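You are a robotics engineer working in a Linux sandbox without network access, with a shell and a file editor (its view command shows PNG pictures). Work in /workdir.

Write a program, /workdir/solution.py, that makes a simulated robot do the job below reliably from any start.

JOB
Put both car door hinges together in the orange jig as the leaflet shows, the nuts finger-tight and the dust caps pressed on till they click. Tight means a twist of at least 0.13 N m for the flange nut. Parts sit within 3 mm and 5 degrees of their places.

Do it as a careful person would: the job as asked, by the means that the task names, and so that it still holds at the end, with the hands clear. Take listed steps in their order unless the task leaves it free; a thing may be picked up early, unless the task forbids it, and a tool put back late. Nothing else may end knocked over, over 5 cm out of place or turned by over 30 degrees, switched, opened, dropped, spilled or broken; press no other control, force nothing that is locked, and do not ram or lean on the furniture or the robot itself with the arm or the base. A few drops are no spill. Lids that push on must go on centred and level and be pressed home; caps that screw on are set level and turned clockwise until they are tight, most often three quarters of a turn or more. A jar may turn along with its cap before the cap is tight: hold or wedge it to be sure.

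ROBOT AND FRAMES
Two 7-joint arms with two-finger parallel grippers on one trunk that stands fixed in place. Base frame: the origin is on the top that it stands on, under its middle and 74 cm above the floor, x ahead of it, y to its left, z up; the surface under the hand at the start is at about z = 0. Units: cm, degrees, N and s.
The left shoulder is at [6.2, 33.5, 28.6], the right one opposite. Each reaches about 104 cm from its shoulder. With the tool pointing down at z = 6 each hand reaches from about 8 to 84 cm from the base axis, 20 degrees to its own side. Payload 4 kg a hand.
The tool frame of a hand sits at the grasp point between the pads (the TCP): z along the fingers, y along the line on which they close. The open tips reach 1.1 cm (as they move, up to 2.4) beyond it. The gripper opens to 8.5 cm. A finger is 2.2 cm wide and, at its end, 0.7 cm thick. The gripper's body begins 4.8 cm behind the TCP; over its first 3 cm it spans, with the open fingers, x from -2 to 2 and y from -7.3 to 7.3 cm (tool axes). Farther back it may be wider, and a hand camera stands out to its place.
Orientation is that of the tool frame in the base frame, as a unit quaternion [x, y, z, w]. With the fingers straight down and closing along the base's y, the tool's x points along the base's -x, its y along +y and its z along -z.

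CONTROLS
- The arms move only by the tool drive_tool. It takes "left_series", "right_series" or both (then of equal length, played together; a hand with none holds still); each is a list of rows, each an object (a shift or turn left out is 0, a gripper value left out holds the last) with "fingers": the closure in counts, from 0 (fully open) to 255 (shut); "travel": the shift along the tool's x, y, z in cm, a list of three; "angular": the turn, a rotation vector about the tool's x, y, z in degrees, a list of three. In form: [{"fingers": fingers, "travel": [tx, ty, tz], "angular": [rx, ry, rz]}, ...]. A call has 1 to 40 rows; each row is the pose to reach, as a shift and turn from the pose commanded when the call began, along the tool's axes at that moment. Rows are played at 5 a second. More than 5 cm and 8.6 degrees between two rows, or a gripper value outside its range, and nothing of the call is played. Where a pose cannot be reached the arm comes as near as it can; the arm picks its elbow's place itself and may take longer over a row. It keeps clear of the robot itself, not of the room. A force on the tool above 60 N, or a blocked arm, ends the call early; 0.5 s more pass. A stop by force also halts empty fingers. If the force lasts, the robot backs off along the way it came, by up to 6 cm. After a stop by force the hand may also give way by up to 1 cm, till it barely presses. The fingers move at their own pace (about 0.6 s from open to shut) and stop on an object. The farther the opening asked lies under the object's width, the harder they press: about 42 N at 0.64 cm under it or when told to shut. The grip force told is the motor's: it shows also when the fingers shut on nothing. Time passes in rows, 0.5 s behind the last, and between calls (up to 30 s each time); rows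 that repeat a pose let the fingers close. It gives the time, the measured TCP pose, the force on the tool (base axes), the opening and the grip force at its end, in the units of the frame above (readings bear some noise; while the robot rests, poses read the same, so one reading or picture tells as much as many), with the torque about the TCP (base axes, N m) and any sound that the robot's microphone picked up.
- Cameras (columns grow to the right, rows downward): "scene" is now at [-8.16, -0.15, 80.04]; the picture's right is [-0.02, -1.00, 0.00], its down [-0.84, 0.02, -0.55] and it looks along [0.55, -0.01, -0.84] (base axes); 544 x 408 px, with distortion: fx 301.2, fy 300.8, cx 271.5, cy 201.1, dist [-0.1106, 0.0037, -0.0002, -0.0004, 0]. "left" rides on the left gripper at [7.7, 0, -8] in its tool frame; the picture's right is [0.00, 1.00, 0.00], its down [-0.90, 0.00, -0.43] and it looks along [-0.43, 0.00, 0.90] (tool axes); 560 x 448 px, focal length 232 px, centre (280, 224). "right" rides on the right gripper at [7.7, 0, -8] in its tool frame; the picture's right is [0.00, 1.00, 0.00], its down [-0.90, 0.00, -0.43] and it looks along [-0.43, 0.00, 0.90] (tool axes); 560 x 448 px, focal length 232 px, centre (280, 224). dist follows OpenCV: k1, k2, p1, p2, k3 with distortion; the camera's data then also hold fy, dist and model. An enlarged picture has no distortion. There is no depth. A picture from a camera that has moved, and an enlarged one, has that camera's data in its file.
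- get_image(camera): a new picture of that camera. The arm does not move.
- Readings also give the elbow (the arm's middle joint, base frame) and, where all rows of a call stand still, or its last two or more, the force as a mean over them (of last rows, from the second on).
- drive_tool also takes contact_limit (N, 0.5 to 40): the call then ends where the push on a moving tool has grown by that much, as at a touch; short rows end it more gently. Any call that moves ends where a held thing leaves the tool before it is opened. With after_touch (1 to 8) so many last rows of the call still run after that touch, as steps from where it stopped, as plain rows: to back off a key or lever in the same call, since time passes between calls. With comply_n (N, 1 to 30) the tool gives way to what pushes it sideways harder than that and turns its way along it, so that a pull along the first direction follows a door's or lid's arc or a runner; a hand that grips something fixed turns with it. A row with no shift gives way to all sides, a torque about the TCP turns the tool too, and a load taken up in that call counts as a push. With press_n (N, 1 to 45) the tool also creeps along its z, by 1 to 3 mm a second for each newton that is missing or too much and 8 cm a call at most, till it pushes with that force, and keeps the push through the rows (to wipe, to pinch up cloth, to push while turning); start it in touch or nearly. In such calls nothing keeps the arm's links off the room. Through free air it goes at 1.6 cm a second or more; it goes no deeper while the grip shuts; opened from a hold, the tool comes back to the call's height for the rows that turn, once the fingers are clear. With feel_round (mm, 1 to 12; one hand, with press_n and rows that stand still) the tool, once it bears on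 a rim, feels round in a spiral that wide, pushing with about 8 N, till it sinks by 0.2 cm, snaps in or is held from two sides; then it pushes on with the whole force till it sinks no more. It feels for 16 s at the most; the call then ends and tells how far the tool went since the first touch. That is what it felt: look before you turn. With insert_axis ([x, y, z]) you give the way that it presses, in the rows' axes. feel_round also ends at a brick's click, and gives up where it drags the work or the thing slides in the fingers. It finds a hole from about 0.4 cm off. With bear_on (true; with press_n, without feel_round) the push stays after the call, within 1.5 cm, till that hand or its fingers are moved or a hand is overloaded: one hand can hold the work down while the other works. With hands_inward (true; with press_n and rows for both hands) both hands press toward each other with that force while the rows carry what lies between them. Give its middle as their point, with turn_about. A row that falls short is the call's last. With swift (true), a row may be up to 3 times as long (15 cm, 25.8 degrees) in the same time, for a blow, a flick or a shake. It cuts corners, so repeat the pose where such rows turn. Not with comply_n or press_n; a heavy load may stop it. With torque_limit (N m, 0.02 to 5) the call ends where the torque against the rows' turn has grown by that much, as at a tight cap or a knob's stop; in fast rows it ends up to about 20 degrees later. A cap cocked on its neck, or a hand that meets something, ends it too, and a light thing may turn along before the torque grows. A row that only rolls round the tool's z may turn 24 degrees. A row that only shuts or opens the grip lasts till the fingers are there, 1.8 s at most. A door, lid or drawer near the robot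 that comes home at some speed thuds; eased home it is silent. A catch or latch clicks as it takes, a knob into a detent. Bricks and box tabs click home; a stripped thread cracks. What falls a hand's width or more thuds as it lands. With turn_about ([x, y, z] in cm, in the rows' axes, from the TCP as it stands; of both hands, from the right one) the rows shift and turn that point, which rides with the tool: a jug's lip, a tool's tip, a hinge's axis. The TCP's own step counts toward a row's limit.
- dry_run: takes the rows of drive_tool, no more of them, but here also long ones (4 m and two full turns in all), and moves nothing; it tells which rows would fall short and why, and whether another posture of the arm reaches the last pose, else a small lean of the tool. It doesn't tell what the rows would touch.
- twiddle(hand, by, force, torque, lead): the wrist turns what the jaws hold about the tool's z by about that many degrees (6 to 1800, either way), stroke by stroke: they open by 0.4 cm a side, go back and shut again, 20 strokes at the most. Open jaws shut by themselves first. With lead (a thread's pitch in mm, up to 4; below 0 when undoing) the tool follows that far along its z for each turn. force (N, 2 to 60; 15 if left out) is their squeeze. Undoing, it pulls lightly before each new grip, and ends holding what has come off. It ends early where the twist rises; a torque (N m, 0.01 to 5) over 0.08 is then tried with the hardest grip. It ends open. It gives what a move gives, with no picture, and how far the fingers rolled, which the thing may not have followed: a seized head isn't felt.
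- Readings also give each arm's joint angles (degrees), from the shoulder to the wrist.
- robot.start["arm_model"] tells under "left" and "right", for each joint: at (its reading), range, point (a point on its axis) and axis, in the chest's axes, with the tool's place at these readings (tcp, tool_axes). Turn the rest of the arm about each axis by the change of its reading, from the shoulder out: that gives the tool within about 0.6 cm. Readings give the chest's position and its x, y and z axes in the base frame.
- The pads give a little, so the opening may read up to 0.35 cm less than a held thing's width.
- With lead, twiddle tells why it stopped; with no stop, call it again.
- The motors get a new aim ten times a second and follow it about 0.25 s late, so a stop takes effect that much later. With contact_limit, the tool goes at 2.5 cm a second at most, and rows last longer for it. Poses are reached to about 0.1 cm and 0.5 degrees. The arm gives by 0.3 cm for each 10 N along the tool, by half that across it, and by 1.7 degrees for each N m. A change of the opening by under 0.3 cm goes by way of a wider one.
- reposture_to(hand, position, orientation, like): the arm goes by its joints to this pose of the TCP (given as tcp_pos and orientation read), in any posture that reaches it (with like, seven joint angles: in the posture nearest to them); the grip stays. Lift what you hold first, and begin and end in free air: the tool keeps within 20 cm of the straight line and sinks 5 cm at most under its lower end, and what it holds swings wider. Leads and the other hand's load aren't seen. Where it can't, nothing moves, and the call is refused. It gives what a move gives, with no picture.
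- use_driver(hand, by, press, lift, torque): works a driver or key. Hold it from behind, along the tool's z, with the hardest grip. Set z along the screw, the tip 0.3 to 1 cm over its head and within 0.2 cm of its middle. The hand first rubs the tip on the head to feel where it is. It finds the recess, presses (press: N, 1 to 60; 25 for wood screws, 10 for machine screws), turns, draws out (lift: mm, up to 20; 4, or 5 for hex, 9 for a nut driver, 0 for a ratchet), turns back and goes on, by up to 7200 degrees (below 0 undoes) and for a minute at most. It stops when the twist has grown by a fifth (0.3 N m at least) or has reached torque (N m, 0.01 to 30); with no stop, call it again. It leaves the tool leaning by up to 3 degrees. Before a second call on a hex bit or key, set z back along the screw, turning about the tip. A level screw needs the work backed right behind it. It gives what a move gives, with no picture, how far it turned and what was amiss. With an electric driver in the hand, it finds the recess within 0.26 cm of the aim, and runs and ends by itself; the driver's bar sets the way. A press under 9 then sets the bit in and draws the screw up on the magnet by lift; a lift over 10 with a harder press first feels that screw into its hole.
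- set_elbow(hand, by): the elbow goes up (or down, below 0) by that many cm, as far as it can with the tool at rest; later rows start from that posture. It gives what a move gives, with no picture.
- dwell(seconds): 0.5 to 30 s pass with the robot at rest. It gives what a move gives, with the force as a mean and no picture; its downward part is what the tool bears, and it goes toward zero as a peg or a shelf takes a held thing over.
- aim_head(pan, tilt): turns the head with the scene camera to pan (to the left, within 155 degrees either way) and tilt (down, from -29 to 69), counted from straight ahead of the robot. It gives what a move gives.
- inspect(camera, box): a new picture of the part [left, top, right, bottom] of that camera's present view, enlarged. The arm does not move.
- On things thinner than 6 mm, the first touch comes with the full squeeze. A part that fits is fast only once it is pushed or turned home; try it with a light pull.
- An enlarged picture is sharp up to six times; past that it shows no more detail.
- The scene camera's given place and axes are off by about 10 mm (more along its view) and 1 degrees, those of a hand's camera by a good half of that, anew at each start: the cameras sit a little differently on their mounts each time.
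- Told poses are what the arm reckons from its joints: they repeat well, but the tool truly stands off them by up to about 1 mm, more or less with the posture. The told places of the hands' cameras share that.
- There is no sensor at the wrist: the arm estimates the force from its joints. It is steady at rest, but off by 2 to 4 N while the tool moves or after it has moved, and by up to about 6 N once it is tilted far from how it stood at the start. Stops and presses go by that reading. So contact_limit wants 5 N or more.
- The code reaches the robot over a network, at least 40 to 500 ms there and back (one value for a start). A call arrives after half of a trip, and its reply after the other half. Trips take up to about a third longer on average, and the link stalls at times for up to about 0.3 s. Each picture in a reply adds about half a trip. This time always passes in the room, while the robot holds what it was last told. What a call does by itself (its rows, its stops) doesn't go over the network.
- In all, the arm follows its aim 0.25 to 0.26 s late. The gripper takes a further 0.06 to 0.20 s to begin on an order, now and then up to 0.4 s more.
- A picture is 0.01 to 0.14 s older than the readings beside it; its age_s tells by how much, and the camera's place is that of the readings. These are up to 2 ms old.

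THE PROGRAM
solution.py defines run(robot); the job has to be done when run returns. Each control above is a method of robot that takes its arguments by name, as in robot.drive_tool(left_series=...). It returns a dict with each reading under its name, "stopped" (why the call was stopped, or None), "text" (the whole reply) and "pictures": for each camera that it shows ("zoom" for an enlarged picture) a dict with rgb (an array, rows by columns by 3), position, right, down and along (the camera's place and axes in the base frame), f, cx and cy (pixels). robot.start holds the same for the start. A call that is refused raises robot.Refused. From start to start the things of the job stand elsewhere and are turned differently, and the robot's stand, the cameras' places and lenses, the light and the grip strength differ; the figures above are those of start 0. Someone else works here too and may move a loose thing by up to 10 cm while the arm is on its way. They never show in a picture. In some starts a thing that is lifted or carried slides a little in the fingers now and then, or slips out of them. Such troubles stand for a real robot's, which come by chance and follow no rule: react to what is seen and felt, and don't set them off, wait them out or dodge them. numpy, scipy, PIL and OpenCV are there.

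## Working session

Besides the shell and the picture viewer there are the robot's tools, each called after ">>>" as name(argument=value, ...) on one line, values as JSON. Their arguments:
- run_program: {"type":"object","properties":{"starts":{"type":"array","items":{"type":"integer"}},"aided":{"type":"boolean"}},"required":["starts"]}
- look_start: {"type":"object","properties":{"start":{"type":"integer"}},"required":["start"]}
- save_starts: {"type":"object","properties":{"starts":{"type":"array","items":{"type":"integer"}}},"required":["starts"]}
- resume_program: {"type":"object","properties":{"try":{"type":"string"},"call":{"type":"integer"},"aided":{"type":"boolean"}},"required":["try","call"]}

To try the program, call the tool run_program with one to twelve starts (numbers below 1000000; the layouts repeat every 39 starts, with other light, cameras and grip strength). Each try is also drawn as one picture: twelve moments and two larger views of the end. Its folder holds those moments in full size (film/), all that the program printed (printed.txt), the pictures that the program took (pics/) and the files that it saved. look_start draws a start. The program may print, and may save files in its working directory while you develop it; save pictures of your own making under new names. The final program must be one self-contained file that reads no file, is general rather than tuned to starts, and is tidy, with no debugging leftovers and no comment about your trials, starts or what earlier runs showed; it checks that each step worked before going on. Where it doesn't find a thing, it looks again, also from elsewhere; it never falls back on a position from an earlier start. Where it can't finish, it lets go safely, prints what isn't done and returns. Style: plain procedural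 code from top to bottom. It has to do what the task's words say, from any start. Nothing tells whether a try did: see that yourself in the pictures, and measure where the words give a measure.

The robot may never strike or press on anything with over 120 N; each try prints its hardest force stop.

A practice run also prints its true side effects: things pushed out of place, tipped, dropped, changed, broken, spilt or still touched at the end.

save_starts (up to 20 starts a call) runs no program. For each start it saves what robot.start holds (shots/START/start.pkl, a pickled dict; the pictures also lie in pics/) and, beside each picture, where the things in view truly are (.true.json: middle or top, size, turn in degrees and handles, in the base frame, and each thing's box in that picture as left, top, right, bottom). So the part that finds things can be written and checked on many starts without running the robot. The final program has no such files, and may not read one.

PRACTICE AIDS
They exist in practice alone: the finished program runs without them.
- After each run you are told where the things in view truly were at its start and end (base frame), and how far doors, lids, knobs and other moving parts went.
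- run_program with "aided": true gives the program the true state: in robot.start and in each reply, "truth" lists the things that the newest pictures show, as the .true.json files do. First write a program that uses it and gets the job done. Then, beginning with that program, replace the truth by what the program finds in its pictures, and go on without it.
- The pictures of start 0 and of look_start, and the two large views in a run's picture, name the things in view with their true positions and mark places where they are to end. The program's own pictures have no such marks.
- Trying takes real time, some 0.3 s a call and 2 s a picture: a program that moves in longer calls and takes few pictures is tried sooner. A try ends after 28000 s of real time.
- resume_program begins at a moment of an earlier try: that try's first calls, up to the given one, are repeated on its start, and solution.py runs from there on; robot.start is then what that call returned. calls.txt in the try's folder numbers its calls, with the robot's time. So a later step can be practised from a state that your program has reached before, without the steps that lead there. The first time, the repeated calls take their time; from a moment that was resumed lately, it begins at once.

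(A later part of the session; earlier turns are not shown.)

```bash
cd /workdir; cat src/g_scan.py
```

```text
# ---------------------------------------------------------------- finding the loose parts

ROUND = ('bush', 'nut', 'cap')
LEAVES = ('body', 'blue', 'yellow')
STOCK = dict(board=2, body=2, blue=1, yellow=1, bush=4, nut=2, cap=2)
SHARP = 0.06


def loose(cell, kind=None):
    return [thing for thing in cell['things'] if thing['kind'] in STOCK and 'side' not in thing and kind in (None, thing['kind'])]


def missing(cell, kind):
    return sum(thing['kind'] == kind for thing in cell['things']) < STOCK[kind]


def middle(kind, pose):
    corners = FORMS[kind]['hull']
    return carry(pose, (corners.min(0) + corners.max(0)) / 2)


def levelled(kind, pose, over):
    """The pose with the same middle and heading that stands upright or, with over, on its head."""
    return shift(*middle(kind, pose)) @ turn(z=heading(pose)) @ turn(x=180 * over) @ shift(*-middle(kind, np.eye(4)))


def near(things, point, reach):
    """Those of the things whose middles are within reach of the point, the nearest first."""
    ranked = sorted((norm(middle(thing['kind'], thing['pose']) - point), k) for k, thing in enumerate(things))
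    return [things[k] for distance, k in ranked if distance < reach]


def screens(things, point):
    """The things that may hide something at this point, as outline wants them."""
    return [(FORMS[thing['kind']], thing['pose'], -0.02) for thing in things
            if norm(thing['pose'][:2, 3] - point[:2]) < dict(jig=20, leaflet=45, board=9, wall=0, post=0, base=0).get(thing['kind'], 10)]


def lay(view, kind, pose, things):
    """Slides a thing along the line of sight to where it rests on the table, a board or the jig."""
    centre = middle(kind, pose)
    corners = (carry(pose, FORMS[kind]['hull'])[::3] - centre) * [0.75, 0.75, 1]
    blocks = [planes for _, _, planes in columns([thing for thing in things if thing['kind'] in ('jig', 'board')]) if len(planes) < 20]
    for level in (0, 0.77, 1.02, 2.216, 3.52):
        place = on_level(view, project(view, centre), level - corners[:, 2].min())
        if all(((corners + place) @ planes[:, :3].T + planes[:, 3]).max(1).min() > -0.15 for planes in blocks):
            break
    return shift(*place - centre) @ pose


def trim_solid(corners, heights):
    """The corners of the part of a convex solid where the heights of its corners are positive."""
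    keep = heights > 0
    shares = (heights[keep, None] / (heights[keep, None] - heights[~keep]))[..., None]
    return np.r_[corners[keep], (corners[keep, None] * (1 - shares) + corners[~keep] * shares).reshape(-1, 3)]


def silhouettes(view, step, shapes, level):
    """Where in the picture, thinned by step, the parts above this level of some (shape, pose, margin in cm) show."""
    mask = np.zeros(view['warmth'][::step, ::step].shape, np.uint8)
    for form, pose, margin in shapes:
        for corners in form['corners']:
            corners = carry(pose, corners)
            local = carry(inv(view['pose']), trim_solid(corners, corners[:, 2] - level))
            local = trim_solid(local, local[:, 2] - 1)
            if len(local):
                rim = cv2.convexHull(np.round(pixels(view, local) / step).astype(np.int32))
                cv2.fillConvexPoly(mask, rim, 1)
                cv2.polylines(mask, [rim], True, 1, int(np.clip(2 * margin * view['f'] / local[:, 2].max() / step, 1, 99)))
    return mask > 0


def overlooked(view, points):
    """Tells which points are near enough, and seen steeply enough, to make out what lies there."""
    sights = view['pose'][:3, 3] - points
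    return norm(sights) < np.minimum(75, sights[..., 2] / 0.47)


def strays(cell, view):
    """Marks in the view where the table, a board or the jig should show, and where something else does.

    Gives the patches of the latter as (area, points at table height), the largest first."""
    step = max(2, int(0.15 / grain(view, shift(*on_level(view, view['centre'], 0)))))
    uv = np.stack(np.meshgrid(*(np.arange(0, size, step) for size in view['rgb'].shape[1::-1])), -1)
    colour = np.log(cv2.GaussianBlur(view['rgb'].astype(np.float32), (0, 0), step * 0.6)[::step, ::step] + 4)
    jig = cell['jig']['pose']
    surfaces = [(jig, 0, cell['table'] + [[4.5], [-4.5]], None), (jig, 1.03, [(-11.8, -1.7), (11.8, 7.5)], 9)]
    surfaces += [(jig, 2.22, [(x - 3.7, 1.85), (x + 3.7, 4.8)], 0.35) for x in (-4.96, 4.96)]
    surfaces += [(board['pose'], 0.78, [(-4.7, -4.8), (4.7, 5.0)], 0.3) for board in loose(cell, 'board')]
    blinds = [(FORMS[thing['kind']], thing['pose'], 1.5 if thing['kind'] in BERTH else 0.25) for thing in cell['things'] if thing['kind'] != 'wall']
    blinds += [(form, pose, swell + 0.25) for form, pose, swell in view['covers']]
    bare, odd = np.zeros((2, *colour.shape[:2]), bool)
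    for frame, level, (low, high), shading in surfaces:
        points = on_level(view, uv, level)
        local = carry(inv(frame), points)[..., :2]
        free = ((local > low) & (local < high)).all(-1) & overlooked(view, points)
        if level == 1.03:
            free &= (np.abs(local) > (4.8, 0.8)).any(-1) & (norm(np.abs(local) - (6.157, 0)) > 0.9)
        if free.any():
            free &= ~silhouettes(view, step, blinds, level)
        if shading is None:
            odd |= free & (np.abs(colour[..., 0] - colour[..., 2] - cell['tone'][view['hand']][0] - 0.05) > 0.17)
        elif free.any():
            change = colour - np.median(colour[free], axis=0)
            odd |= free & ((np.ptp(change, axis=-1) > 0.3) | (np.abs(change[..., 1]) > shading))
        bare |= free
    view['marks'] = step, bare, odd
    labels, count = ndimage.label(ndimage.binary_closing(ndimage.binary_opening(odd, np.ones((2, 2))), iterations=2))
    patches = [on_level(view, uv[labels == k + 1], 0) for k in range(count)]
    areas = [len(patch) * (step * grain(view, shift(*patch.mean(0)))) ** 2 for patch in patches]
    return sorted([(area, patch) for area, patch in zip(areas, patches) if area > 0.35], key=lambda pair: -pair[0])


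def fill(view, kind, pose):
    """How much of a thing's silhouette is marked as odd, less how much of its close surroundings is."""
    step, bare, odd = view['marks']
    inner = silhouettes(view, step, [(FORMS[kind], pose, 0)], -1)
    away = ndimage.distance_transform_edt(~inner) * step * grain(view, pose)
    inside, around = bare & inner, bare & (away > 0.25) & (away < 0.7)
    return (odd & inside).sum() / max(inside.sum(), 0.25 * inner.sum(), 1) - (odd & around).sum() / max(around.sum(), 1)


def vacated(view, thing, share=0.35):
    """Tells whether more than this share of a thing's silhouette is marked as bare."""
    step, bare, odd = view['marks']
    return (bare & ~odd)[silhouettes(view, step, [(FORMS[thing['kind']], thing['pose'], 0)], -1)].mean() > share


def colour_odds(cell, view, kind, pose):
    """How well the colour suits a kind: bushes are warmer than the table and the other parts cooler; caps are dark and nuts bright.

    A board is the likelier the more of its pegs show a bush."""
    if kind == 'board':
        rings = project(view, carry(pose, [[(u, v, 2.1) for u, v in circle(0.9, x, y)] for x, y in PEGS]))
        return 1 + 0.5 * (np.median(sample(view['warmth'], rings), axis=1) > cell['tone'][view['hand']][0] + 0.1).sum()
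    inner = project(view, carry(pose, np.concatenate([0.8 * corners + 0.2 * corners.mean(0) for corners in FORMS[kind]['corners']])))
    warmth = np.median(sample(view['warmth'], inner)) - cell['tone'][view['hand']][0]
    dark = np.percentile(sample(view['smooth'], inner)[..., 1], 80) < np.median(view['smooth'][::8, ::8, 1])
    suits = warmth > 0.1 if kind == 'bush' else warmth < -0.05
    return suits * (0.35 if kind == ('nut' if dark else 'cap') else 1.0)


def candidate(cell, view, kind, pose, doubt, odds=1.0, expected=False):
    """Fits a resting thing that may be doubt cm off; gives it with the evidence for it, which is 0 if it is not there."""
    form, fine, others = FORMS[kind], grain(view, pose), screens(cell['things'], pose[:3, 3])
    rock = 8 * aslant(pose)
    spread = doubt, doubt, 0, rock, rock, dict(nut=10, bush=0, cap=0).get(kind, 5) + rock
    pose = refit([view], form, pose, spread, np.geomspace(max(doubt / 2, fine), 0.7 * fine, 3), others)
    if rock:
        pose = refit([view], form, lay(view, kind, pose, cell['things']), np.divide(spread, 3), (fine, 0.7 * fine), others)
    share, count = support(view, form, pose, others)
    full = 1.0 if expected else fill(view, kind, pose)
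    odds *= (share > (0.48 if kind == 'cap' else 0.38) and full > 0.35) * colour_odds(cell, view, kind, pose)
    return dict(kind=kind, pose=pose, share=share, evidence=odds * full * (share - 0.25) * count * form['step'])


def followed(cell, view, thing):
    """A part that has been studied, as this view finds it; without evidence if it no longer fits."""
    form, others = FORMS[thing['kind']], screens(cell['things'], thing['pose'][:3, 3])
    pose = refit([view], form, thing['pose'], (0.06, 0.06, 0, 0, 0, 0), (0.1, 0.05, 0.03), others)
    return thing | dict(pose=pose, evidence=support(view, form, pose, others)[0] - 0.72 * thing['share'])


def quarter_turns(cell, view, pose):
    """Fits a board in each of the four ways in which its nearly square plate covers the same place."""
    return [candidate(cell, view, 'board', pose @ turn(z=angle), 0.4, 1 if angle else 1.05) for angle in range(0, 360, 90)]


def candidates(cell, view, kind, spot, reach, usual):
    """The best fits of a thing of this kind near a spot on the table, standing level or else (a round part) aslant."""
    level = (0, 180) if kind in ROUND and grain(view, shift(*spot)) < SHARP else (0,)
    ranked = []
    for tilt in level if usual else (22, 45, 68, 90, 112, 135, 158):
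        yaws = range(0, 360, 30) if kind in ROUND else range(0, 360, 10)
        if kind in ROUND and usual:
            yaws = (0, 15, 30, 45) if kind == 'nut' and tilt == 0 else (0,)
        centred = turn(x=tilt) @ shift(*-middle(kind, np.eye(4)))
        place = shift(*on_level(view, project(view, spot), -carry(centred, FORMS[kind]['hull'])[:, 2].min()))
        spins = (0, 20, 40) if kind == 'nut' and not usual else (0,)
        poses = [place @ turn(z=yaw) @ centred @ turn(z=spin) for yaw in yaws for spin in spins]
        ranked += hunt(view, FORMS[kind], poses, reach, 0.08 if kind in ROUND else 0.2)[:2]
    poses = [pose for _, pose in sorted(ranked, key=lambda pair: -pair[0])[:5]]
    if kind == 'board':
        return [fit for pose in poses for fit in quarter_turns(cell, view, pose)]
    return [candidate(cell, view, kind, lay(view, kind, pose, cell['things']), 0.3) for pose in poses]


def shown(cell, view, points, margin=3):
    """Tells which points lie in the picture and behind neither the robot, the leaflet nor a fitted part."""
    seen = within(view, project(view, points), margin) & overlooked(view, points * [1, 1, 0])
    tall = [(FORMS[thing['kind']], thing['pose'], 0.3) for thing in cell['things'] if thing['kind'] == 'leaflet' or 'side' in thing]
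    for form, place, swell in view['covers'] + tall:
        seen &= ~hidden(form, carry(inv(place), points), carry(inv(place), view['pose'][:3, 3]), swell)
    return seen


def in_sight(cell, view, kind, pose):
    corners = np.concatenate([corners[::max(1, len(corners) // 8)] for corners in FORMS[kind]['corners']])
    return shown(cell, view, carry(pose, corners)).mean() > 0.8


def clash(fit, thing, slack=0.15):
    """Tells whether a fit takes the place of a part or cuts into it by more than the slack."""
    apart = norm(middle(fit['kind'], fit['pose']) - middle(thing['kind'], thing['pose']))
    if thing['kind'] not in ROUND + LEAVES or fit['kind'] == 'board' or apart > 8:
        return fit['kind'] == thing['kind'] and apart < 8
    points = carry(inv(thing['pose']) @ fit['pose'], FORMS[fit['kind']]['points'])
    depth = np.min([(points @ planes[:, :3].T + planes[:, 3]).max(1) for planes in FORMS[thing['kind']]['solids']], axis=0)
    return apart < 1.7 or (depth < -slack).mean() > 0.03


def admit(cell, view, fits):
    """Adds the best of the fits to the known things, unless it would take another thing's place."""
    fits = [fit for fit in fits if fit['evidence'] > 0 and in_sight(cell, view, fit['kind'], fit['pose'])
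            and not any(clash(fit, thing) for thing in cell['things'])]
    cell['things'] += sorted(fits, key=lambda fit: fit['evidence'])[-1:]
    return bool(fits)


def without(things, *gone):
    return [thing for thing in things if not any(thing is other for other in gone)]


def scan(cell, view):
    """Brings the known things up to date with a view, and the list of spots where something unknown shows.

    A thing that is not made out again stays on the list until its place is seen bare, or taken by a good fit."""
    stale = [thing for thing in loose(cell) if in_sight(cell, view, thing['kind'], thing['pose'])]
    cell['things'] = without(cell['things'], *stale)
    strays(cell, view)
    for thing in stale:
        kind, pose = thing['kind'], thing['pose']
        if 'studied' in thing:
            admit(cell, view, [followed(cell, view, thing)])
        elif kind not in ROUND:
            fits = quarter_turns(cell, view, pose) if kind == 'board' else [candidate(cell, view, kind, pose, 0.4, 1, not vacated(view, thing, 0.7))]
            admit(cell, view, [fit for fit in fits if fit['share'] > 0.48])
    unexplained = []
    while True:
        patches = strays(cell, view)
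        pegs = [board['pose'] @ shift(x, y, 2.065) @ turn(x=over) for board in loose(cell, 'board') for (x, y), over in zip(PEGS, (0, 180))]
        found = False
        for peg in pegs:
            if all(norm(bush['pose'][:2, 3] - peg[:2, 3]) > 1 for bush in loose(cell, 'bush')) and in_sight(cell, view, 'bush', peg):
                ways = ((0, 1), (180, 0.7 * (grain(view, peg) < SHARP)))
                found |= admit(cell, view, [candidate(cell, view, 'bush', peg @ turn(x=over) @ shift(z=-0.515), 0.2, odds, True) for over, odds in ways])
        for area, patch in [] if found else patches:
            if all(norm(patch.mean(0) - spot) > 0.7 for spot, _ in unexplained):
                if explain(cell, view, area, patch):
                    break
                unexplained.append((patch.mean(0), area))
        else:
            if not found:
                break
    for thing in stale:
        rivals = [other for other in cell['things'] if clash(thing, other, 0.35)]
        if missing(cell, thing['kind']) and all(other['kind'] != thing['kind'] and other.get('share', 1) < 0.5 < thing.get('share', 0) for other in rivals):
            if vacated(view, thing):
                cell['lost'][thing['kind']] = thing['pose'][:3, 3]
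            else:
                cell['things'] = [*without(cell['things'], *rivals), thing]
    cell['unexplained'] = [spot for spot in cell['unexplained'] if not in_sight(cell, view, 'cap', shift(*spot))]
    cell['unexplained'] += [spot for spot, area in unexplained if area > 1.5]


def explain(cell, view, area, patch):
    """Tries the kinds of things on a patch, the large ones first, and tells whether one was found."""
    spot, size = (patch.min(0) + patch.max(0)) / 2, norm(np.ptp(patch, axis=0)) / 2
    for kinds, least, reach in ((('board',), 45, size - 5), (LEAVES, 6, size - 1), (ROUND, 0, size - 1)):
        if area > least:
            fits = [fit for kind in kinds for fit in candidates(cell, view, kind, spot, np.clip(reach, 1.7, 12), True)]
            sure = any(fit['evidence'] > 0 and fit['share'] > 0.68 for fit in fits)
            if kinds is ROUND and not sure and 1.5 < area < 50 and grain(view, shift(*spot)) < SHARP:
                fits += [fit for kind in kinds if missing(cell, kind)
                         for fit in candidates(cell, view, kind, spot, np.clip(reach, 1.2, 4), False)]
            for fit in fits:
                fit['evidence'] *= 0.75 if aslant(fit['pose']) else 1 if lean(fit['pose']) < 90 else 0.9
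            fits = [fit for fit in fits if fit['share'] > 0.5 or (missing(cell, fit['kind']) and sunk(cell, fit['kind'], fit['pose']) < 0.25)]
            if admit(cell, view, fits):
                return True
    return False


def lattice(reach, height, step):
    return np.stack(np.meshgrid(*(np.arange(-most, most + 0.01, step) for most in (reach, reach, height))), -1).reshape(-1, 3)


def sunk(cell, kind, pose):
    """How deep a part in this pose would stick in the table, the jig or a board."""
    points = carry(pose, FORMS[kind]['points'][::4])
    return -gaps(points[None], np.zeros(len(points)), [cell['jig'], *loose(cell, 'board')], 0)[0]


def tumbled(cell, views, kind, spot):
    """The best fit to several views of a part that may lie anyhow, on the table or on other things, near a spot."""
    form, others, centre = FORMS[kind], screens(cell['things'], spot), np.array([*spot[:2], 3.9])
    for view in views:
        strays(cell, view)
        view['known'] = [(carry(pose, points), normals) for other, pose, _ in others for points, normals in [outline(view, other, pose)]]
        view['robot'] = silhouettes(view, 2, [(other, pose, 0.2) for other, pose, _ in view['covers']], -1)
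    coarse = 0.12 if kind in ROUND else 0.3
    spins = dict(bush=[0], cap=[0], nut=[0, 20, 40]).get(kind, range(0, 360, 15))
    poses = [shift(*centre) @ turn(z=137.5 * k) @ turn(y=np.degrees(np.arccos(1 - (k + 0.5) / 60))) @ turn(z=spin) @ shift(*-middle(kind, np.eye(4)))
             for k in range(120) for spin in spins]
    ranked = hunt_in_space(views, form, poses, centre, lattice(4.5, 3.6, coarse), coarse)
    for count, angle, fine in ((50, 8, coarse / 1.5), (16, 5, coarse / 2.1), (8, 2.5, coarse / 3)):
        lifted = [shift(z=max(0, sunk(cell, kind, pose) - 1.5 * fine)) @ pose for _, pose in ranked[:count]]
        starts = [(middle(kind, pose), pose) for pose in lifted]
        ranked = sorted((hunt_in_space(views, form, [shift(*at) @ turn(*rock) @ shift(*-at) @ pose for rock in lattice(angle, angle, angle)],
                                       at, lattice(4 * fine, 4 * fine, fine), fine)[0] for at, pose in starts), key=lambda pair: -pair[0])
    fits = []
    for _, pose in ranked[:6]:
        pose = refit(views, form, pose, (0.3, 0.3, 0.3, 5, 5, 5), (coarse / 2, coarse / 4, 0.045, 0.03), others)
        if min(lean(pose), 180 - lean(pose)) < (10 if kind in ROUND else 6):
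            pose = refit(views, form, levelled(kind, pose, lean(pose) > 90), (0.1, 0.1, 0.1, 0, 0, 2), (0.045, 0.03), others)
        share, full, odds = np.mean([(support(view, form, pose, others)[0], fill(view, kind, pose), colour_odds(cell, view, kind, pose))
                                     for view in views], axis=0)
        if sunk(cell, kind, pose) < 0.35 and not any(clash(dict(kind=kind, pose=pose), thing, 0.35) for thing in cell['things']):
            confirmed = norm(middle(kind, pose) - spot) < 0.3
            fits.append(dict(kind=kind, pose=pose, share=share, studied=True, confirmed=confirmed,
                             evidence=share + 0.2 * full + 0.2 * odds + 0.07 * confirmed - 0.66))
    return max(fits, key=lambda fit: fit['evidence'], default=dict(evidence=0))


def study(cell, kind, spot):
    """Looks closely at a spot from three sides; gives the part of this kind that is found there, or None."""
    cell['things'] = without(cell['things'], *(thing for thing in near(loose(cell), spot, 6) if thing.get('share', 1) < 0.5 and 'studied' not in thing))
    point, views = np.array([*spot[:2], 2]), []
    for _ in range(3):
        hand = aim_at(cell, point, 22, cell['hands'], shun=[view['pose'][:3, 3] for view in views])
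        if hand:
            views.append(snap(cell, hand, point, 24))
    fit = tumbled(cell, views, kind, spot) if len(views) > 1 else dict(evidence=0)
    if fit['evidence'] <= 0:
        return None
    cell['things'].append(fit)
    cell['unexplained'] = [other for other in cell['unexplained'] if norm(other - middle(kind, fit['pose'])) > 6]
    return fit


def search(cell, kinds, centre, spread):
    """Looks over the table, first within about spread cm of the centre, until all things of these kinds are known."""
    grid = np.stack(np.meshgrid(*(np.arange(low + 4, high - 4, 3.0) for low, high in cell['table'].T), 0), -1).reshape(-1, 3)
    spots = carry(cell['jig']['pose'], grid)
    tall = [thing for thing in cell['things'] if thing['kind'] in BERTH]
    for _, _, planes in columns(tall):
        spots = spots[(spots @ planes[:, :3].T + planes[:, 3]).max(1) > 0]
    spots = spots[np.min([norm(spots - shoulder(hand)) for hand in cell['hands']], axis=0) < 100]
    doubt = np.exp(-(norm(spots - centre) / spread) ** 2) + 0.03 * np.exp(-(norm(spots - cell['jig']['pose'][:3, 3]) / 45) ** 2)
    fields = np.exp(-(norm(spots[:, None] - spots) / 17) ** 4)
    eyes, tried = [], []
    for _ in range(18):
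        if not any(missing(cell, kind) for kind in kinds):
            return
        here = tool(cell, cell['working'] or cell['hands'][0])[:3, 3]
        worth = fields @ doubt / (1 + norm(spots - here) / 100)
        odd = [spot for spot in cell['unexplained'] if all(norm(spot - other) > 3 for other in tried)]
        if odd and worth.max() < 12:
            point, distance, span = min(odd, key=lambda spot: norm(spot - centre)), 22, 26
            tried.append(point)
        else:
            point, distance, span = spots[worth.argmax()], 45, 60
            doubt *= 1 - 0.4 * fields[worth.argmax()]
        hand = aim_at(cell, point, distance, cell['hands'], shun=eyes)
        if hand:
            view = snap(cell, hand, point, span)
            scan(cell, view)
            eyes.append(view['pose'][:3, 3])
            doubt[shown(cell, view, spots, 30)] *= 0.1
            if distance < 30 and len(kinds) == 1 and missing(cell, *kinds) and any(norm(spot - point) < 5 for spot in cell['unexplained']):
                study(cell, *kinds, point)
```

```bash
cd /workdir; cat build.py; cat src/b_forms.py src/d_find.py src/f_setup.py
```

```text
import sys
names=sys.argv[1:]
open('/workdir/solution.py','w').write(''.join(open(f'/workdir/src/{n}.py').read() for n in names))


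# ---------------------------------------------------------------- the things of the job

def body_leaf():
    """Origin: the foot of the pin. The plate stands on the +y side."""
    plate = solid([(s * x, y, z) for s in (-1, 1) for y in (2.18, 2.76)
                   for x, z in ((3.0, 0), (3.16, 0.16), (3.16, 3.48), (3.0, 3.64))])
    lug = prism([p for p in circle(1.44) if p[1] < 0.01] + [(-1.67, 2.18), (1.67, 2.18)], 0, 1.05)
    holes = [line_loop([(x + u, y, 2.445 + v) for u, v in circle(0.44)], (0, facing, 0))
             for x in (-2.09, 2.09) for y, facing in ((2.18, -1), (2.76, 1))]
    return shape([plate, lug, lathe((0.59, 1.05), (0.59, 3.2)), lathe((0.49, 3.2), (0.49, 4.31), (0.4, 4.43)), *holes])


def door_leaf(side):
    """Origin: the foot of the bore. The plate stands on the given side in x."""
    plate = solid([(side * x, y, z) for x in (3.77, 4.37) for y, z in
                   ((-4.39, 0), (-4.55, 0.16), (-4.55, 3.88), (-4.39, 4.04), (0.61, 0), (0.77, 0.16), (0.77, 3.88), (0.61, 4.04))])
    arm = prism(circle(1.446) + [(side * 3.77, -2.38), (side * 3.77, -0.255)], 0, 1.47)
    holes = [line_loop([(side * x, y + u, 2.5 + v) for u, v in circle(0.45)], (side * facing, 0, 0))
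             for y in (-3.52, -0.23) for x, facing in ((3.77, -1), (4.37, 1))]
    return shape([plate, arm, ring(0.896, 1.47), ring(0.896, 0, up=-1), ring(0.55, 1.49, side * 2.576, -0.794), *holes])


def jig_plate():
    """Origin: on the table between the two dots. x runs from LEFT to RIGHT, y toward the nests."""
    label = line_loop([(-4.577, -0.652, 1.06), (4.577, -0.652, 1.06), (4.577, 0.652, 1.06), (-4.577, 0.652, 1.06)], (0, 0, 1))
    pieces = [box(-12.05, 12.05, -1.93, 7.715, 0, 1.02), label]
    blocks = ((1.01, 8.92, 1.6, 6.925, 1.02, 2.216), (1.045, 1.58, 4.83, 6.89, 2.216, 3.52), (8.24, 8.89, 4.83, 6.89, 2.216, 3.52),
              (1.78, 2.886, 4.83, 5.34, 2.216, 3.52), (7.05, 8.16, 4.83, 5.34, 2.216, 3.52), (1.78, 8.16, 6.39, 6.89, 2.216, 3.52),
              (7.98, 10.13, -1.27, 1.49, 1.02, 2.21), (8.0, 8.506, -1.2, 0.5, 2.21, 4.6), (9.585, 10.08, -1.2, 0.5, 2.21, 4.6),
              (8.71, 9.39, -1.2, 1.49, 2.21, 3.58))
    for side in (-1, 1):
        pieces += [box(side * x0, side * x1, *rest) for x0, x1, *rest in blocks]
        pieces += [ring(0.7, 1.06, side * 6.157)] + [lathe((0.6, 1.02), (0.6, 1.11), (0.42, 1.5), x=side * 11.145, y=y) for y in (2.384, 6.564)]
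    return shape(pieces, 0.25)


def peg_board():
    """Of the pegs only the tops count as edges, since bushes may hide the rest."""
    plate = box(-4.95, 4.95, -5.07, 5.25, 0, 0.77)
    whole = shape([plate] + [lathe((r, z0), (r, z1), x=x, y=y) for x, y in PEGS for r, z0, z1 in ((0.85, 0.77, 1.55), (0.55, 1.55, 2.1))])
    return shape([plate] + [ring(0.55, 2.1, x, y) for x, y in PEGS], 0.3) | {key: whole[key] for key in ('solids', 'corners', 'hull', 'balls')}


def gripper(gap):
    """The open gripper in its tool frame, as boxes."""
    tip, inner = fingertip(gap), gap / 2
    pieces = [box(2.8, 9.0, -1.9, 1.9, -12, -7.2), box(-3.9, 3.9, -4.3, 4.3, -15, -7.5)]
    for s in (-1, 1):
        pieces += [box(-1.1, 1.1, s * inner, s * (inner + 0.7), tip - 3.8, tip),
                   box(-1.1, 1.1, s * (inner + 0.7), s * (inner + 1.35), tip - 3.8, tip - 0.7),
                   solid([(x, s * y, z) for x in (-1.9, 1.9) for y, z in
                          ((inner + 0.4, tip - 3.3), (inner + 1.5, tip - 3.0), (inner + 3.6, tip - 4.7), (7.3, -7), (7.3, -9), (0.5, -9))])]
    return pieces


def fingertip(gap):
    """How far the fingertips reach beyond the TCP at this opening."""
    return np.sqrt(32.66 - (gap / 2 - 0.58) ** 2) - 3.315


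PEGS = ((-2.72, -2.67), (2.72, -2.67))
FORMS = dict(
    body=body_leaf(), blue=door_leaf(-1), yellow=door_leaf(1), jig=jig_plate(), board=peg_board(),
    bush=shape([lathe((1.13, 0), (1.2, 0.07), (1.2, 0.33), (1.13, 0.4)), lathe((0.8, 0.4), (0.8, 0.97), (0.74, 1.03)),
                ring(0.68, 1.03), ring(0.68, 0, up=-1)], 0.1),
    nut=shape([lathe((1.0, 0), (1.04, 0.04), (1.04, 0.17), (1.0, 0.21)), prism(circle(0.98, sides=6), 0.21, 1.02),
               ring(0.526, 1.02), ring(0.526, 0, up=-1)], 0.1),
    cap=shape([lathe((1.245, 0), (1.245, 1.28), (1.1, 1.48), (0.8, 1.58), (0.3, 1.65)), ring(1.07, 0, up=-1)], 0.1),
    tip=shape([lathe((0.49, 3.9), (0.49, 4.31), (0.4, 4.43))], 0.05),
    leaflet=shape([solid([(x, y, z) for x in (-21, 21) for y, z in ((-9.3, 0), (-9.1, 0), (5.3, 26.5), (5.5, 26.4))]),
                   box(-21, 21, -9.1, 9.7, 0, 0.2)], 0.8),
    post=shape([lathe((4.9, 0), (4.9, 9)), box(-9.5, 8.3, -2.5, 2.5, 9, 12.3),
                solid([(u, v, z) for x, z in ((-6, 12), (-10, 72)) for u, v in circle(3, x, sides=8)])], 2),
    wall=shape([box(-150, 150, 0, 40, 0, 150)], 99),
    base=shape([lathe((4.9, 0), (5.6, 24), (5.6, 34))], 2))


# ---------------------------------------------------------------- finding the table, the jig and the leaflet

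def table_tone(view):
    """The warmth and brightness of the table, which fills most of the picture just ahead of the robot."""
    uv = project(view, np.stack(np.meshgrid(np.arange(10.0, 55), np.arange(-30.0, 30), 0), -1).reshape(-1, 3))
    uv = uv[within(view, uv)]
    return np.median(sample(view['warmth'], uv)), np.median(sample(view['smooth'], uv).mean(-1))


def find_jig(view, warmth):
    """The pose of the jig, or None: an orange patch of about its size, within reach, whose edges fit."""
    wide = int(4.5 / grain(view, shift(*on_level(view, view['centre'], 0)))) | 1
    orange = (cv2.GaussianBlur(view['warmth'], (0, 0), 0.7) > warmth + 0.2).astype(np.uint8)
    orange = cv2.morphologyEx(orange, cv2.MORPH_CLOSE, np.ones((wide, wide)))
    best = 0.33, None
    for contour in cv2.findContours(orange, cv2.RETR_EXTERNAL, cv2.CHAIN_APPROX_NONE)[0]:
        centre, sides, angle = cv2.minAreaRect(on_level(view, contour[:, 0], 1.0)[:, :2].astype(np.float32))
        if 18 < max(sides) < 34 and 6 < min(sides) < 18 and norm(centre) < 90:
            angle += 90 * (sides[0] < sides[1])
            poses = [shift(*centre) @ turn(z=angle + half + more) @ shift(y=-2.9) for half in (0, 180) for more in range(-12, 13, 3)]
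            pose = hunt(view, FORMS['jig'], poses, 5, 0.35)[0][1]
            poses = [shift(z=z) @ pose @ turn(z=more) for z in (-1.5, -0.5, 0.5, 1.5) for more in (-1.5, 0, 1.5)]
            pose = hunt(view, FORMS['jig'], poses, 2, 0.15)[0][1]
            pose = refit([view], FORMS['jig'], pose, (1, 1, 1, 1, 1, 2), (0.2, 0.15, 0.1, 0.07, 0.05))
            best = max(best, (support(view, FORMS['jig'], pose)[0], pose), key=lambda pair: pair[0])
    return best[1]


def find_leaflet(view, jig):
    """The score and the pose (or None) of the leaflet: a bright face behind the jig, darker all round."""
    face = shift(y=-9.3) @ turn(x=61.1)
    rim = np.array([(x, 0, 0, 1) for x in np.arange(-20, 21)] + [(21 * s, y, -s, 0) for s in (-1, 1) for y in np.arange(1, 22)], float)
    inner, outer = (carry(face, np.c_[rim[:, :2] + away * rim[:, 2:], np.zeros(len(rim))]) for away in (0.7, -0.9))
    light = np.log(ndimage.maximum_filter(view['smooth'].min(2), 2) + 10)
    places = carry(jig, np.stack(np.meshgrid(np.arange(-25, 25, 0.8), np.arange(18, 48, 0.8), 0), -1).reshape(-1, 3)) * [1, 1, 0]
    best = 0.25, None
    for angle in heading(jig) + np.arange(-24, 25, 2):
        inside, outside = (project(view, places[:, None] + carry(turn(z=angle), points)) for points in (inner, outer))
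        scores = (np.clip(sample(light, inside) - sample(light, outside), -0.3, 0.8) * within(view, outside)).mean(1)
        best = max(best, (scores.max(), shift(*places[scores.argmax()]) @ turn(z=angle)), key=lambda pair: pair[0])
    return best


def table_bounds(view, jig):
    """The corners (low and high x and y in the jig's frame) of as much of the table as the view shows."""
    plain = np.abs(cv2.GaussianBlur(view['warmth'], (0, 0), 1.5) - table_tone(view)[0] - 0.05) < 0.17
    patches = ndimage.label(ndimage.binary_opening(plain, np.ones((5, 5))))[0]
    rows, cols = np.nonzero(patches == np.bincount(patches.ravel())[1:].argmax() + 1)
    return np.percentile(carry(inv(jig), on_level(view, np.c_[cols, rows], 0))[:, :2], [0.1, 99.9], axis=0)


# ---------------------------------------------------------------- getting ready

def new_cell(robot):
    """All that the program knows about the robot and its table."""
    cell = dict(robot=robot, told=robot.start, working=None, held=None, clicked=False, aim={}, mount={}, trim={}, tone={},
                things=[dict(kind='post', pose=np.eye(4))], failed=[], unexplained=[], jobs={},
                lost={}, dropped=np.zeros(3), sought=dict.fromkeys(STOCK, 0))
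    for hand in HANDS:
        cell['things'].append(dict(kind='base', pose=shift(*shoulder(hand)[:2])))
        cell['aim'][hand] = tool(cell, hand)[:3, 3]
        cell['mount'][hand] = inv(tool(cell, hand)) @ view_of(robot.start['pictures'][hand])['pose']
        cell['trim'][hand] = np.eye(4)
    return cell


def set_up(cell):
    """Parks the arms, finds the table, the jig and the leaflet from the head, and calibrates the hands' cameras.

    An arm that stands close to the wall behind the table has no room for its elbow and stays parked."""
    for hand in sorted(HANDS, key=lambda hand: -HANDS[hand] * tool(cell, hand)[1, 3]):
        park(cell, hand)
    views, jig = [], None
    for pan, tilt in ((0, 69), (0, 50), (30, 60), (-30, 60), (0, 60)):
        command(cell, 'aim_head', pan=pan, tilt=tilt)
        views.append(view_of(cell['robot'].get_image(camera='scene')['pictures']['scene']))
        fit = find_jig(views[-1], table_tone(views[-1])[0]) if jig is None else None
        if fit is not None:
            jig = shift(*on_level(views[-1], project(views[-1], fit[:3, 3]), 0)) @ turn(z=heading(fit))
        if jig is not None and len(views) > 1 and pan == 0:
            break
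    else:
        raise RuntimeError('the jig was not found')
    bounds = np.array([table_bounds(view, jig) for view in views])
    cell['table'] = np.array([bounds[:, 0].min(0), bounds[:, 1].max(0)])
    leaflet = max((find_leaflet(view, jig) for view in views), key=lambda pair: pair[0])[1]
    wall = jig @ shift(y=cell['table'][1, 1])
    cell['jig'] = dict(kind='jig', pose=jig)
    behind = [dict(kind=kind, pose=pose) for kind, pose in (('wall', wall), ('leaflet', leaflet)) if pose is not None]
    cell['things'] += [cell['jig'], *behind]
    cell['hands'] = [hand for hand in HANDS if carry(inv(wall), shoulder(hand))[1] < -18]
    views = []
    for hand in cell['hands']:
        views += calibrate(cell, hand)
        for thing in behind:
            thing['pose'] = cell['jig']['pose'] @ inv(jig) @ thing['pose']
        jig = cell['jig']['pose']
    return views


def calibrate(cell, hand):
    """Looks at the jig from three sides, to learn both where it is and how the camera sits on this hand."""
    views, fits = [], []
    for distance, roll, aside in ((40, 0, 13), (27, 60, -8), (27, -60, -8), (30, 0, 0), (36, 90, 8), (36, -90, 8)):
        middle = carry(cell['jig']['pose'], (0, 2.9, 1))
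        like = shift(*middle + [0, 0, distance]) @ turn(z=polar(hand, shift(*middle) @ DOWN)[0] + roll) @ DOWN
        if not aim_at(cell, middle + aside * HANDS[hand] * like[:3, 1], distance, [hand], like, [view['pose'][:3, 3] for view in views]):
            continue
        view = snap(cell, hand, middle, distance + 10)
        if hand not in cell['tone']:
            cell['tone'][hand] = table_tone(view)
        fit = find_jig(view, cell['tone'][hand][0])
        if fit is not None:
            views, fits = views + [view], fits + [fit]
        if len(views) == 3:
            break
    else:
        raise RuntimeError(f'the {hand} camera did not get three views of the jig')
    rough = cell['jig']['pose']

    def placed(numbers):
        return nudge(numbers[:6]), rough @ shift(*numbers[6:8]) @ turn(z=numbers[8])

    def misses(numbers):
        trim, jig = placed(numbers)
        marks = FORMS['jig']['points'][::40]
        return np.concatenate([project(view | dict(pose=view['told'] @ trim), carry(jig, marks)) - project(view, carry(fit, marks))
                               for view, fit in zip(views, fits)]).ravel()

    def scene(numbers):
        trim, jig = placed(first + numbers)
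        return [(view | dict(pose=view['told'] @ trim), FORMS['jig'], jig, ()) for view in views]

    first = least_squares(lambda numbers: np.r_[misses(numbers), numbers[:6]], np.zeros(9), loss='soft_l1').x
    cell['trim'][hand], cell['jig']['pose'] = placed(first + settle(scene, np.full(9, 0.3), (0.1, 0.06, 0.04, 0.03)))
    return [view | dict(pose=view['told'] @ cell['trim'][hand]) for view in views]
```

```bash
cd /workdir; cat src/h_plan.py
```

```text
# ---------------------------------------------------------------- choosing grasps

HOVER = 8.0
SPINS = np.arange(0, 360, 15)
X, Y, Z = np.eye(3)
# A point between the two faces, their lowest and highest z, the lines to close along (None: any square to z), the width,
# how far the tips should go beyond the point, and a penalty.
PINCHES = dict(
    body=[((x, 2.47, 2.9), (0, 3.6), [Y], 0.58, 0.75, abs(x) / 4) for x in (0, -1.9, 1.9)] +
         [((x, 2.47, 1.2), (0, 3.6), [Y], 0.58, 0.5, 5) for x in (-2.7, 2.7)] +
         [((x, 2.47, 1.82), (1.8, 1.8), [Z], 3.64, 0.75, 4) for x in (0, -2.3, 2.3)] +
         [((0, 2.47, 2.9), (0.2, 3.4), [X], 6.32, 0.75, 3), ((0, 2.47, 1.5), (0.2, 3.4), [X], 6.32, 0.3, 5),
          ((0, 0, 2.7), (1.1, 3.2), None, 1.18, 0.75, 6), ((0, -0.2, 0.52), (0.1, 0.95), [X], 2.9, 0.75, 6)],
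    bush=[((0, 0, 0.78), (0.4, 0.97), None, 1.58, 0.3, 0), ((0, 0, 0.18), (0.07, 0.33), None, 2.38, 0.35, 1)],
    nut=[((0, 0, 0.72), (0.21, 1.02), [carry(turn(z=angle), X) for angle in (30, 90, 150)], 1.7, 0.2, 0),
         ((0, 0, 0.72), (0.21, 1.02), None, 1.96, 0.2, 4), ((0, 0, 0.1), (0.02, 0.19), None, 2.06, 0.5, 3)],
    cap=[((0, 0, 0.8), (0, 1.28), None, 2.49, 0.3, 0)],
    **{kind: [((4.07 * s, y, 3.2), (0, 4), [X], 0.6, 0.9, abs(y + 1.4) / 2) for y in (-1.4, -3.3)] +
             [((4.07 * s, y, z), (0, 4), [X], 0.6, 0.5, 5) for y, z in ((0.2, 3.2), (-3.9, 1.2))] +
             [((4.07 * s, -1.89, z), (0.2, 3.8), [Y], 5.32, 0.75, 8 - 1.5 * z) for z in (3.2, 1.6)] +
             [((4.07 * s, y, 2.02), (2, 2), [Z], 4.04, 0.75, 4) for y in (-1.89, -3.7, -0.1)] +
             [((0, 0, 0.9), (0, 1.47), [carry(turn(z=-19 * s), Y)], 2.89, 0.5, 8), ((0, 0, 0.74), (0.7, 0.7), [Z], 1.47, 0.9, 5)]
       for kind, s in (('blue', -1), ('yellow', 1))})


def grasps(part, tilts):
    """Ways to pinch a part with the tool tilted about the closing line: the tool's poses, the widths and the costs.

    The pads have to overlap the faces well, or they slip off as they squeeze."""
    pose, found = part['pose'], []
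    level = np.degrees(np.arctan2(pose[2, 0], -pose[2, 1])) if aslant(pose) else 0
    for centre, span, lines, width, depth, penalty in PINCHES[part['kind']]:
        faces = carry(pose, [(*centre[:2], z) for z in np.linspace(*span, 7)])
        variants = [(tilt, aside, back) for tilt in tilts for aside in ((0, -0.4, 0.4, -0.8, 0.8) if any(tilts) else (0,))
                    for back in np.arange(-0.2, depth + 0.11, 0.1 if depth < 0.6 else 0.2)]
        local = np.array([turn(y=tilt) @ shift(aside, 0, depth - back - fingertip(width)) for tilt, aside, back in variants])
        costs = np.array([penalty + abs(aside) + 4 * abs(back) for _, aside, back in variants])
        lines = np.array(lines or [carry(turn(z=level + spin), X) for spin in SPINS[:12]])
        for across in np.r_[lines, -lines] @ pose[:3, :3].T:
            if abs(across[2]) < (0.75 if aslant(pose) else 0.2):
                frame = shift(*carry(pose, centre))
                down = across * across[2] - Z
                frame[:3, :3] = np.c_[np.cross(across, down / norm(down)), across, down / norm(down)]
                poses = frame @ local
                seen = (faces - poses[:, None, :3, 3]) @ poses[:, :3, :3]
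                overlap = np.minimum(fingertip(width) - seen[..., 2], 1.1 - np.abs(seen[..., 0])).max(1)
                firm = overlap > 0.32
                found.append((poses[firm], np.full(firm.sum(), width), (costs + 120 * np.maximum(0, 0.48 - overlap) ** 2)[firm]))
    return [np.concatenate(column) for column in zip(*found)] if found else (np.zeros((0, 4, 4)), np.zeros(0), np.zeros(0))


def slant_cost(cosines):
    slants = np.degrees(np.arccos(np.clip(cosines, -1, 1)))
    return np.where(slants > 71, np.inf, (slants / 25) ** 2)


def reach_cost(hand, poses, start):
    """What it costs to work at these tool poses and above them, coming from start."""
    return 2 * np.maximum(strain(hand, poses), strain(hand, shift(z=HOVER) @ poses)) \
        + np.abs(posture(hand, poses) - posture(hand, start[None])).max(1) / 90


def squeeze_cost(hand, poses, width, gap, things):
    """What it costs that the hand, open or shut, comes close to things at these poses; infinite where it touches them."""
    costs = np.full(len(poses), np.inf)
    clear = room(hand, poses, np.r_[hand_balls(gap), hand_balls(round(width + 0.12, 2))], things, 0.1) > 0.03
    if clear.any():
        costs[clear] = 25 * (0.4 - room(hand, shift(z=0.5) @ poses[clear], hand_balls(gap), things, 0.4))
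    return costs


def best_place(cell, job, goals, things, limit=np.inf):
    """The cost and the tool pose of the best way to hold the pinched part at one of the goals (poses, costs)."""
    places = goals[0] @ inv(job['hold'])
    able = np.flatnonzero((np.abs(places[:, 2, 1]) < (0.2 if job['part']['kind'] in ROUND else 0.75)) & (places[:, 2, 2] < -0.32))
    if len(able):
        costs = goals[1][able] + reach_cost(job['hand'], places[able], job['grasp'])
        first = [k for k in np.argsort(costs)[:30] if costs[k] < limit]
        if first:
            costs = costs[first] + squeeze_cost(job['hand'], places[able[first]], job['width'], job['gap'], things)
            return costs.min(), places[able[first[costs.argmin()]]]
    return np.inf, None


def plan(cell, part, goals, tilts=(0,), hands=None, ghosts=()):
    """The cheapest way to pinch a part and to hold it at one of the goals (poses, costs), or None."""
    poses, widths, costs = grasps(part, tilts)
    if not len(poses) or not len(goals[0]):
        return None
    ups = np.unique(goals[0][:, 2, :3].round(3), axis=0) @ part['pose'][:3, :3].T
    costs = costs + slant_cost(-poses[:, 2, 2]) + slant_cost((-poses[:, :3, 2] @ ups.T).max(1))
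    things, options = [*cell['things'], *ghosts], []
    for width in np.unique(widths):
        edges = [(x, side * (width / 2 + 0.1), fingertip(width), 0) for x in np.linspace(-1.1, 1.1, 7) for side in (-1, 1)]
        sketch = np.r_[edges, hand_balls(round(width + 0.55, 2))[::11]]
        costs[widths == width] += np.where(clearance(poses[widths == width], sketch, things, 0.1) > 0.03, 0, np.inf)
    for hand in hands or cell['hands']:
        totals = costs + reach_cost(hand, poses, tool(cell, hand)) + 1.5 * (hand != cell['working'])
        for other, pose in cell['failed']:
            alike = (poses[:, :3, :3] * pose[:3, :3]).sum(1) > 0.95
            totals += (other == hand) * (norm(poses[:, :3, 3] - pose[:3, 3]) < 2) * (alike @ [0, 2, 3] + 1)
        options += [(totals[k], hand, k) for k in np.flatnonzero(np.isfinite(totals))]
    best = dict(cost=np.inf)
    for cost, hand, k in sorted(options)[:3000]:
        if cost + goals[1].min() >= best['cost'] - 1:
            break
        job = dict(hand=hand, part=part, grasp=poses[k], width=widths[k], hold=inv(poses[k]) @ part['pose'])
        if carry(job['hold'], FORMS[part['kind']]['hull'])[:, 2].min() < -4.2:
            continue
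        squeeze, job['gap'] = min((squeeze_cost(hand, poses[k:k + 1], widths[k], gap, things)[0], gap)
                                  for gap in np.round(widths[k] + np.array([0.9, 0.55]), 2))
        if cost + squeeze < best['cost'] and \
                room(hand, np.array([above(poses[k], height) for height in (1.2, 2.4, 4.5)]), hand_balls(job['gap']), things, 0.1).min() > 0.03:
            more, job['place'] = best_place(cell, job, goals, without(things, part), best['cost'] - cost - squeeze)
            best = min(best, job | dict(cost=cost + squeeze + more), key=lambda job: job['cost'])
    return best if 'hand' in best else None


def free_spots(cell, hand):
    """Open places on the table, near the jig, where this hand works with ease, each with its cost."""
    grid = np.stack(np.meshgrid(np.arange(-42.0, 43, 2), np.arange(-26.0, 27, 2), 0), -1).reshape(-1, 3)
    spots = carry(cell['jig']['pose'], grid[(grid[:, :2] > cell['table'][0] + 10).all(1)])
    clear = np.full(len(spots), 11.0)
    for _, _, planes in columns(cell['things']):
        clear = np.minimum(clear, (spots @ planes[:, :3].T + planes[:, 3]).max(1))
    for spot in cell['unexplained']:
        clear = np.minimum(clear, norm(spots - spot) - 2)
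    strains = {other: strain(other, np.array([shift(*spot + (0, 0, 5)) @ turn(z=np.degrees(np.arctan2(*(spot - shoulder(other))[1::-1]))) @ DOWN
                                              for spot in spots])) for other in cell['hands']}
    costs = np.where(clear > 5, 0.8 * (11 - clear), np.inf) + 0.08 * norm(spots - cell['jig']['pose'][:3, 3]) \
        + 2 * strains[hand] + np.minimum(np.max(list(strains.values()), axis=0), 3)
    chosen = []
    while len(chosen) < 10 and np.isfinite(costs.min()):
        chosen.append((spots[costs.argmin()], costs.min()))
        costs[norm(spots - chosen[-1][0]) < 9] = np.inf
    return chosen


def resting_places(cell, hand, kind, stance, up):
    """Goals (poses, costs) for setting a part down in the open in one of the turns of a stance.

    If its axis up then lies level or points down, it is headed so that a hand can come at it from that side."""
    centred = [way @ shift(*-middle(kind, np.eye(4))) for way in stance]
    resting = [shift(z=-carry(way, FORMS[kind]['hull'])[:, 2].min()) @ way for way in centred]
    axis, goals = stance[0][:3, :3] @ up, []
    halfway = turn(z=np.degrees(np.arctan2(axis[1], axis[0]))) @ turn(y=min(45, np.degrees(np.arccos(np.clip(axis[2], -1, 1))) / 2))
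    for spot, cost in free_spots(cell, hand):
        for yaw in range(0, 360, 30):
            frame = shift(*spot) @ turn(z=yaw)
            nexts = np.array([frame @ halfway @ shift(z=3) @ turn(z=half) @ DOWN for half in (0, 180)])
            later = min(20, *(2 * strain(other, nexts).min() for other in cell['hands'])) if axis[2] < 0.4 else 0
            goals += [(shift(z=drop) @ frame @ way, cost + later + 5 * drop + lean(way) / 8) for drop in (0, 0.3, 0.6, 0.9, 1.2) for way in resting]
    return np.array([pose for pose, _ in goals]).reshape(-1, 4, 4), np.array([cost for _, cost in goals])


def attitudes(kind):
    """The turns, but for the heading, in which a leaf rests on the table."""
    pieces = [ConvexHull(corners) for corners in FORMS[kind]['corners']]
    weight = np.average([piece.points.mean(0) for piece in pieces], axis=0, weights=[piece.volume for piece in pieces])
    hull, downs = ConvexHull(FORMS[kind]['hull']), [np.array([0, 0, -1.0])]
    for face, plane in zip(hull.simplices, hull.equations):
        shares = np.linalg.solve(np.r_[np.c_[hull.points[face].T, plane[:3]], [[1, 1, 1, 0]]], [*weight, 1])[:3]
        if shares.min() > 0 and max(down @ plane[:3] for down in downs) < 0.97:
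            downs.append(plane[:3])
    return [turn(*Rotation.align_vectors([(0, 0, -1)], [down])[0].as_rotvec(degrees=True)) for down in downs]


def plan_hop(cell, part, up):
    """A plan to set the part down in the open with its axis up nearer to upright, or at least no farther from it; or None.

    Where the hand cannot turn the part all the way, it lets go of it leaning, so that it tips the rest."""
    kind, now = part['kind'], part['pose'][2, :3]
    if kind in ROUND:
        leans = (0, 30, *dict(bush=(45, 60, 70), nut=(45, 90), cap=(90,))[kind], 180) if up[2] > 0 else (180, 135, 110, 100, 90, 0)
        stances = [[turn(x=tilt) @ turn(z=spin) for spin in (SPINS if tilt % 180 else [0])] for tilt in leans]
    else:
        stances = [[attitude] for attitude in sorted(attitudes(kind), key=lean)]
        stances[0] += [turn(x=30) @ turn(z=spin) for spin in SPINS[::2]]
    for stance in stances:
        if stance[0][2, :3] @ up > now @ up - 0.3 and max(way[2, :3] @ now for way in stance) > -0.55:
            jobs = []
            for hand in cell['hands']:
                poses, costs = resting_places(cell, hand, kind, stance, up)
                unturned = aslant(part['pose']) & ((poses[:, :3, :3] * part['pose'][:3, :3]).sum((1, 2)) > 2.4)
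                jobs.append(plan(cell, part, (poses, costs + 10 * unturned), range(-70, 71, 10), [hand]))
            if any(jobs):
                return min(filter(None, jobs), key=lambda job: job['cost'])
    return None


def shoves(part, others):
    """Ways to slide a part with the shut fingertips, from behind or bearing on its top: where they start, their way, and the cost."""
    points, centre = carry(part['pose'], FORMS[part['kind']]['points'][::3]), middle(part['kind'], part['pose'])
    low, top = points[:, 2].min(), points[:, 2].max()
    lengths = np.arange(0, 5.1, 0.5)
    for angle in range(0, 360, 15):
        way = carry(turn(z=angle), X)
        passing = gaps(points + 0.25 * Z + lengths[:, None, None] * way, np.zeros(len(points)), others, 0)
        for length in lengths[np.minimum.accumulate(passing) > passing[0] - 0.1][4::3]:
            around = np.array([[(x, y, low + 0.5)] for radius in (2.5, 4, 6) for x, y in circle(radius, *(centre + length * way)[:2])])
            cost = 40 * (gaps(around, [0], others, 0.1) < 0).mean() - length / 2
            yield points[points[:, 2] > top - 0.1].mean(0) - 0.3 * Z, length * way, cost + 6
            rear = centre - ((centre - points) @ way).max() * way
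            for back in (0.8, 1.3, 2):
                for height in np.linspace(low + 0.4, top - 0.35, 3):
                    yield np.r_[(rear - back * way)[:2], height], (back + length - 0.7) * way, cost + height - low + 0.3 * back


def plan_shove(cell, part):
    """The hand and the tool poses (drawn back, at the part, past it, drawn back) for the best of the shoves, if there is one."""
    others = [dict(kind=thing['kind'], pose=thing['pose'], bare=True) for thing in without(cell['things'], part)]
    turns, balls, options = leanings((20, 40, 55), heading(cell['jig']['pose'])), hand_balls(0), []
    corners = np.array([(x, y, fingertip(0)) for x in (-1.1, 1.1) for y in (-0.7, 0.7)]) @ turns[:, :3, :3].transpose(0, 2, 1)
    turns[:, :3, 3] = [-four[four[:, 2] < four[:, 2].min() + 0.05].mean(0) for four in corners]
    eases = {hand: slant_cost(-turns[:, 2, 2]) + 2 * strain(hand, shift(*part['pose'][:3, 3]) @ turns) for hand in cell['hands']}
    for spot, way, cost in shoves(part, others):
        beside = [part] if gaps(spot[None, None], [0], [part], 1)[0] > 0.1 else []
        clear = clearance(shift(*spot) @ turns, balls[::23], others + beside, 0.1) > 0.05
        cost += 5 * sum(norm(pose[:3, 3] - spot - way - fingertip(0) * Z) < 2 for _, pose in cell['failed'])
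        options += [(cost + ease[k], hand, k, *spot, *way, bool(beside)) for hand, ease in eases.items() for k in np.flatnonzero(clear & np.isfinite(ease))]
    for _, hand, k, *numbers, beside in sorted(options)[:6000]:
        start = shift(*numbers[:3]) @ turns[k]
        path = np.array([start @ shift(z=-7), start, shift(*numbers[3:]) @ start, shift(*numbers[3:]) @ start @ shift(z=-7)])
        if room(hand, start[None], balls, others + [part] * beside, 0.1)[0] > 0.05 and np.isfinite(strain(hand, path)).all() \
                and room(hand, np.array(steps_along(path[0], path[1:], 0.7, 9)), balls, others, 0.1).min() > 0.05 \
                and room(hand, path[[0, 3]], hand_balls(8.5), cell['things']).min() > 0.5:
            return hand, path
    return None, None


# ---------------------------------------------------------------- where the parts belong

PIN = 4.955, 3.363
PITCH = 1.5
# For each step of the leaflet: its name, the kinds for the left and the right hinge, and the part's place over the pin's axis.
STEPS = (('body leaf', ('body', 'body'), shift(z=2.216)),
         ('lower bush', ('bush', 'bush'), shift(z=3.27)),
         ('door leaf', ('blue', 'yellow'), shift(z=3.62)),
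         ('upper bush', ('bush', 'bush'), shift(z=5.44) @ turn(x=180)),
         ('flange nut', ('nut', 'nut'), shift(z=5.44)),
         ('dust cap', ('cap', 'cap'), shift(z=5.7)))


def fitted(cell, side):
    return [thing for thing in cell['things'] if thing.get('side') == side]


def hung_doors(cell):
    """The fitted door leaves that can still be taken off, since their hinges have no cap yet."""
    return [parts[2] for parts in (fitted(cell, -1), fitted(cell, 1)) if 2 < len(parts) < len(STEPS)]


def seat(cell, side, place):
    """The pose of a part that has this place on the left (-1) or the right (1) hinge."""
    pin = cell['jig']['pose'] @ shift(side * PIN[0], PIN[1])
    if fitted(cell, side):
        pin[:2, 3] = fitted(cell, side)[0]['pose'][:2, 3]
    return pin @ place


def plan_fit(cell, part, goal):
    """A plan to take a part that stands the right way up straight to its goal with the tool pointing down, or None.

    An upper bush is let go just above its seat, since the fingers that hold its flange meet the door leaf first."""
    if part['pose'][2, 2] * goal[2, 2] < 0.995:
        return None
    poses = np.array([shift(z=0.25 * (goal[2, 2] < 0)) @ goal @ turn(z=spin) for spin in (SPINS if part['kind'] in ROUND else [0])])
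    job = plan(cell, part, (poses, np.zeros(len(poses))))
    return job and job | dict(direct=True)
```

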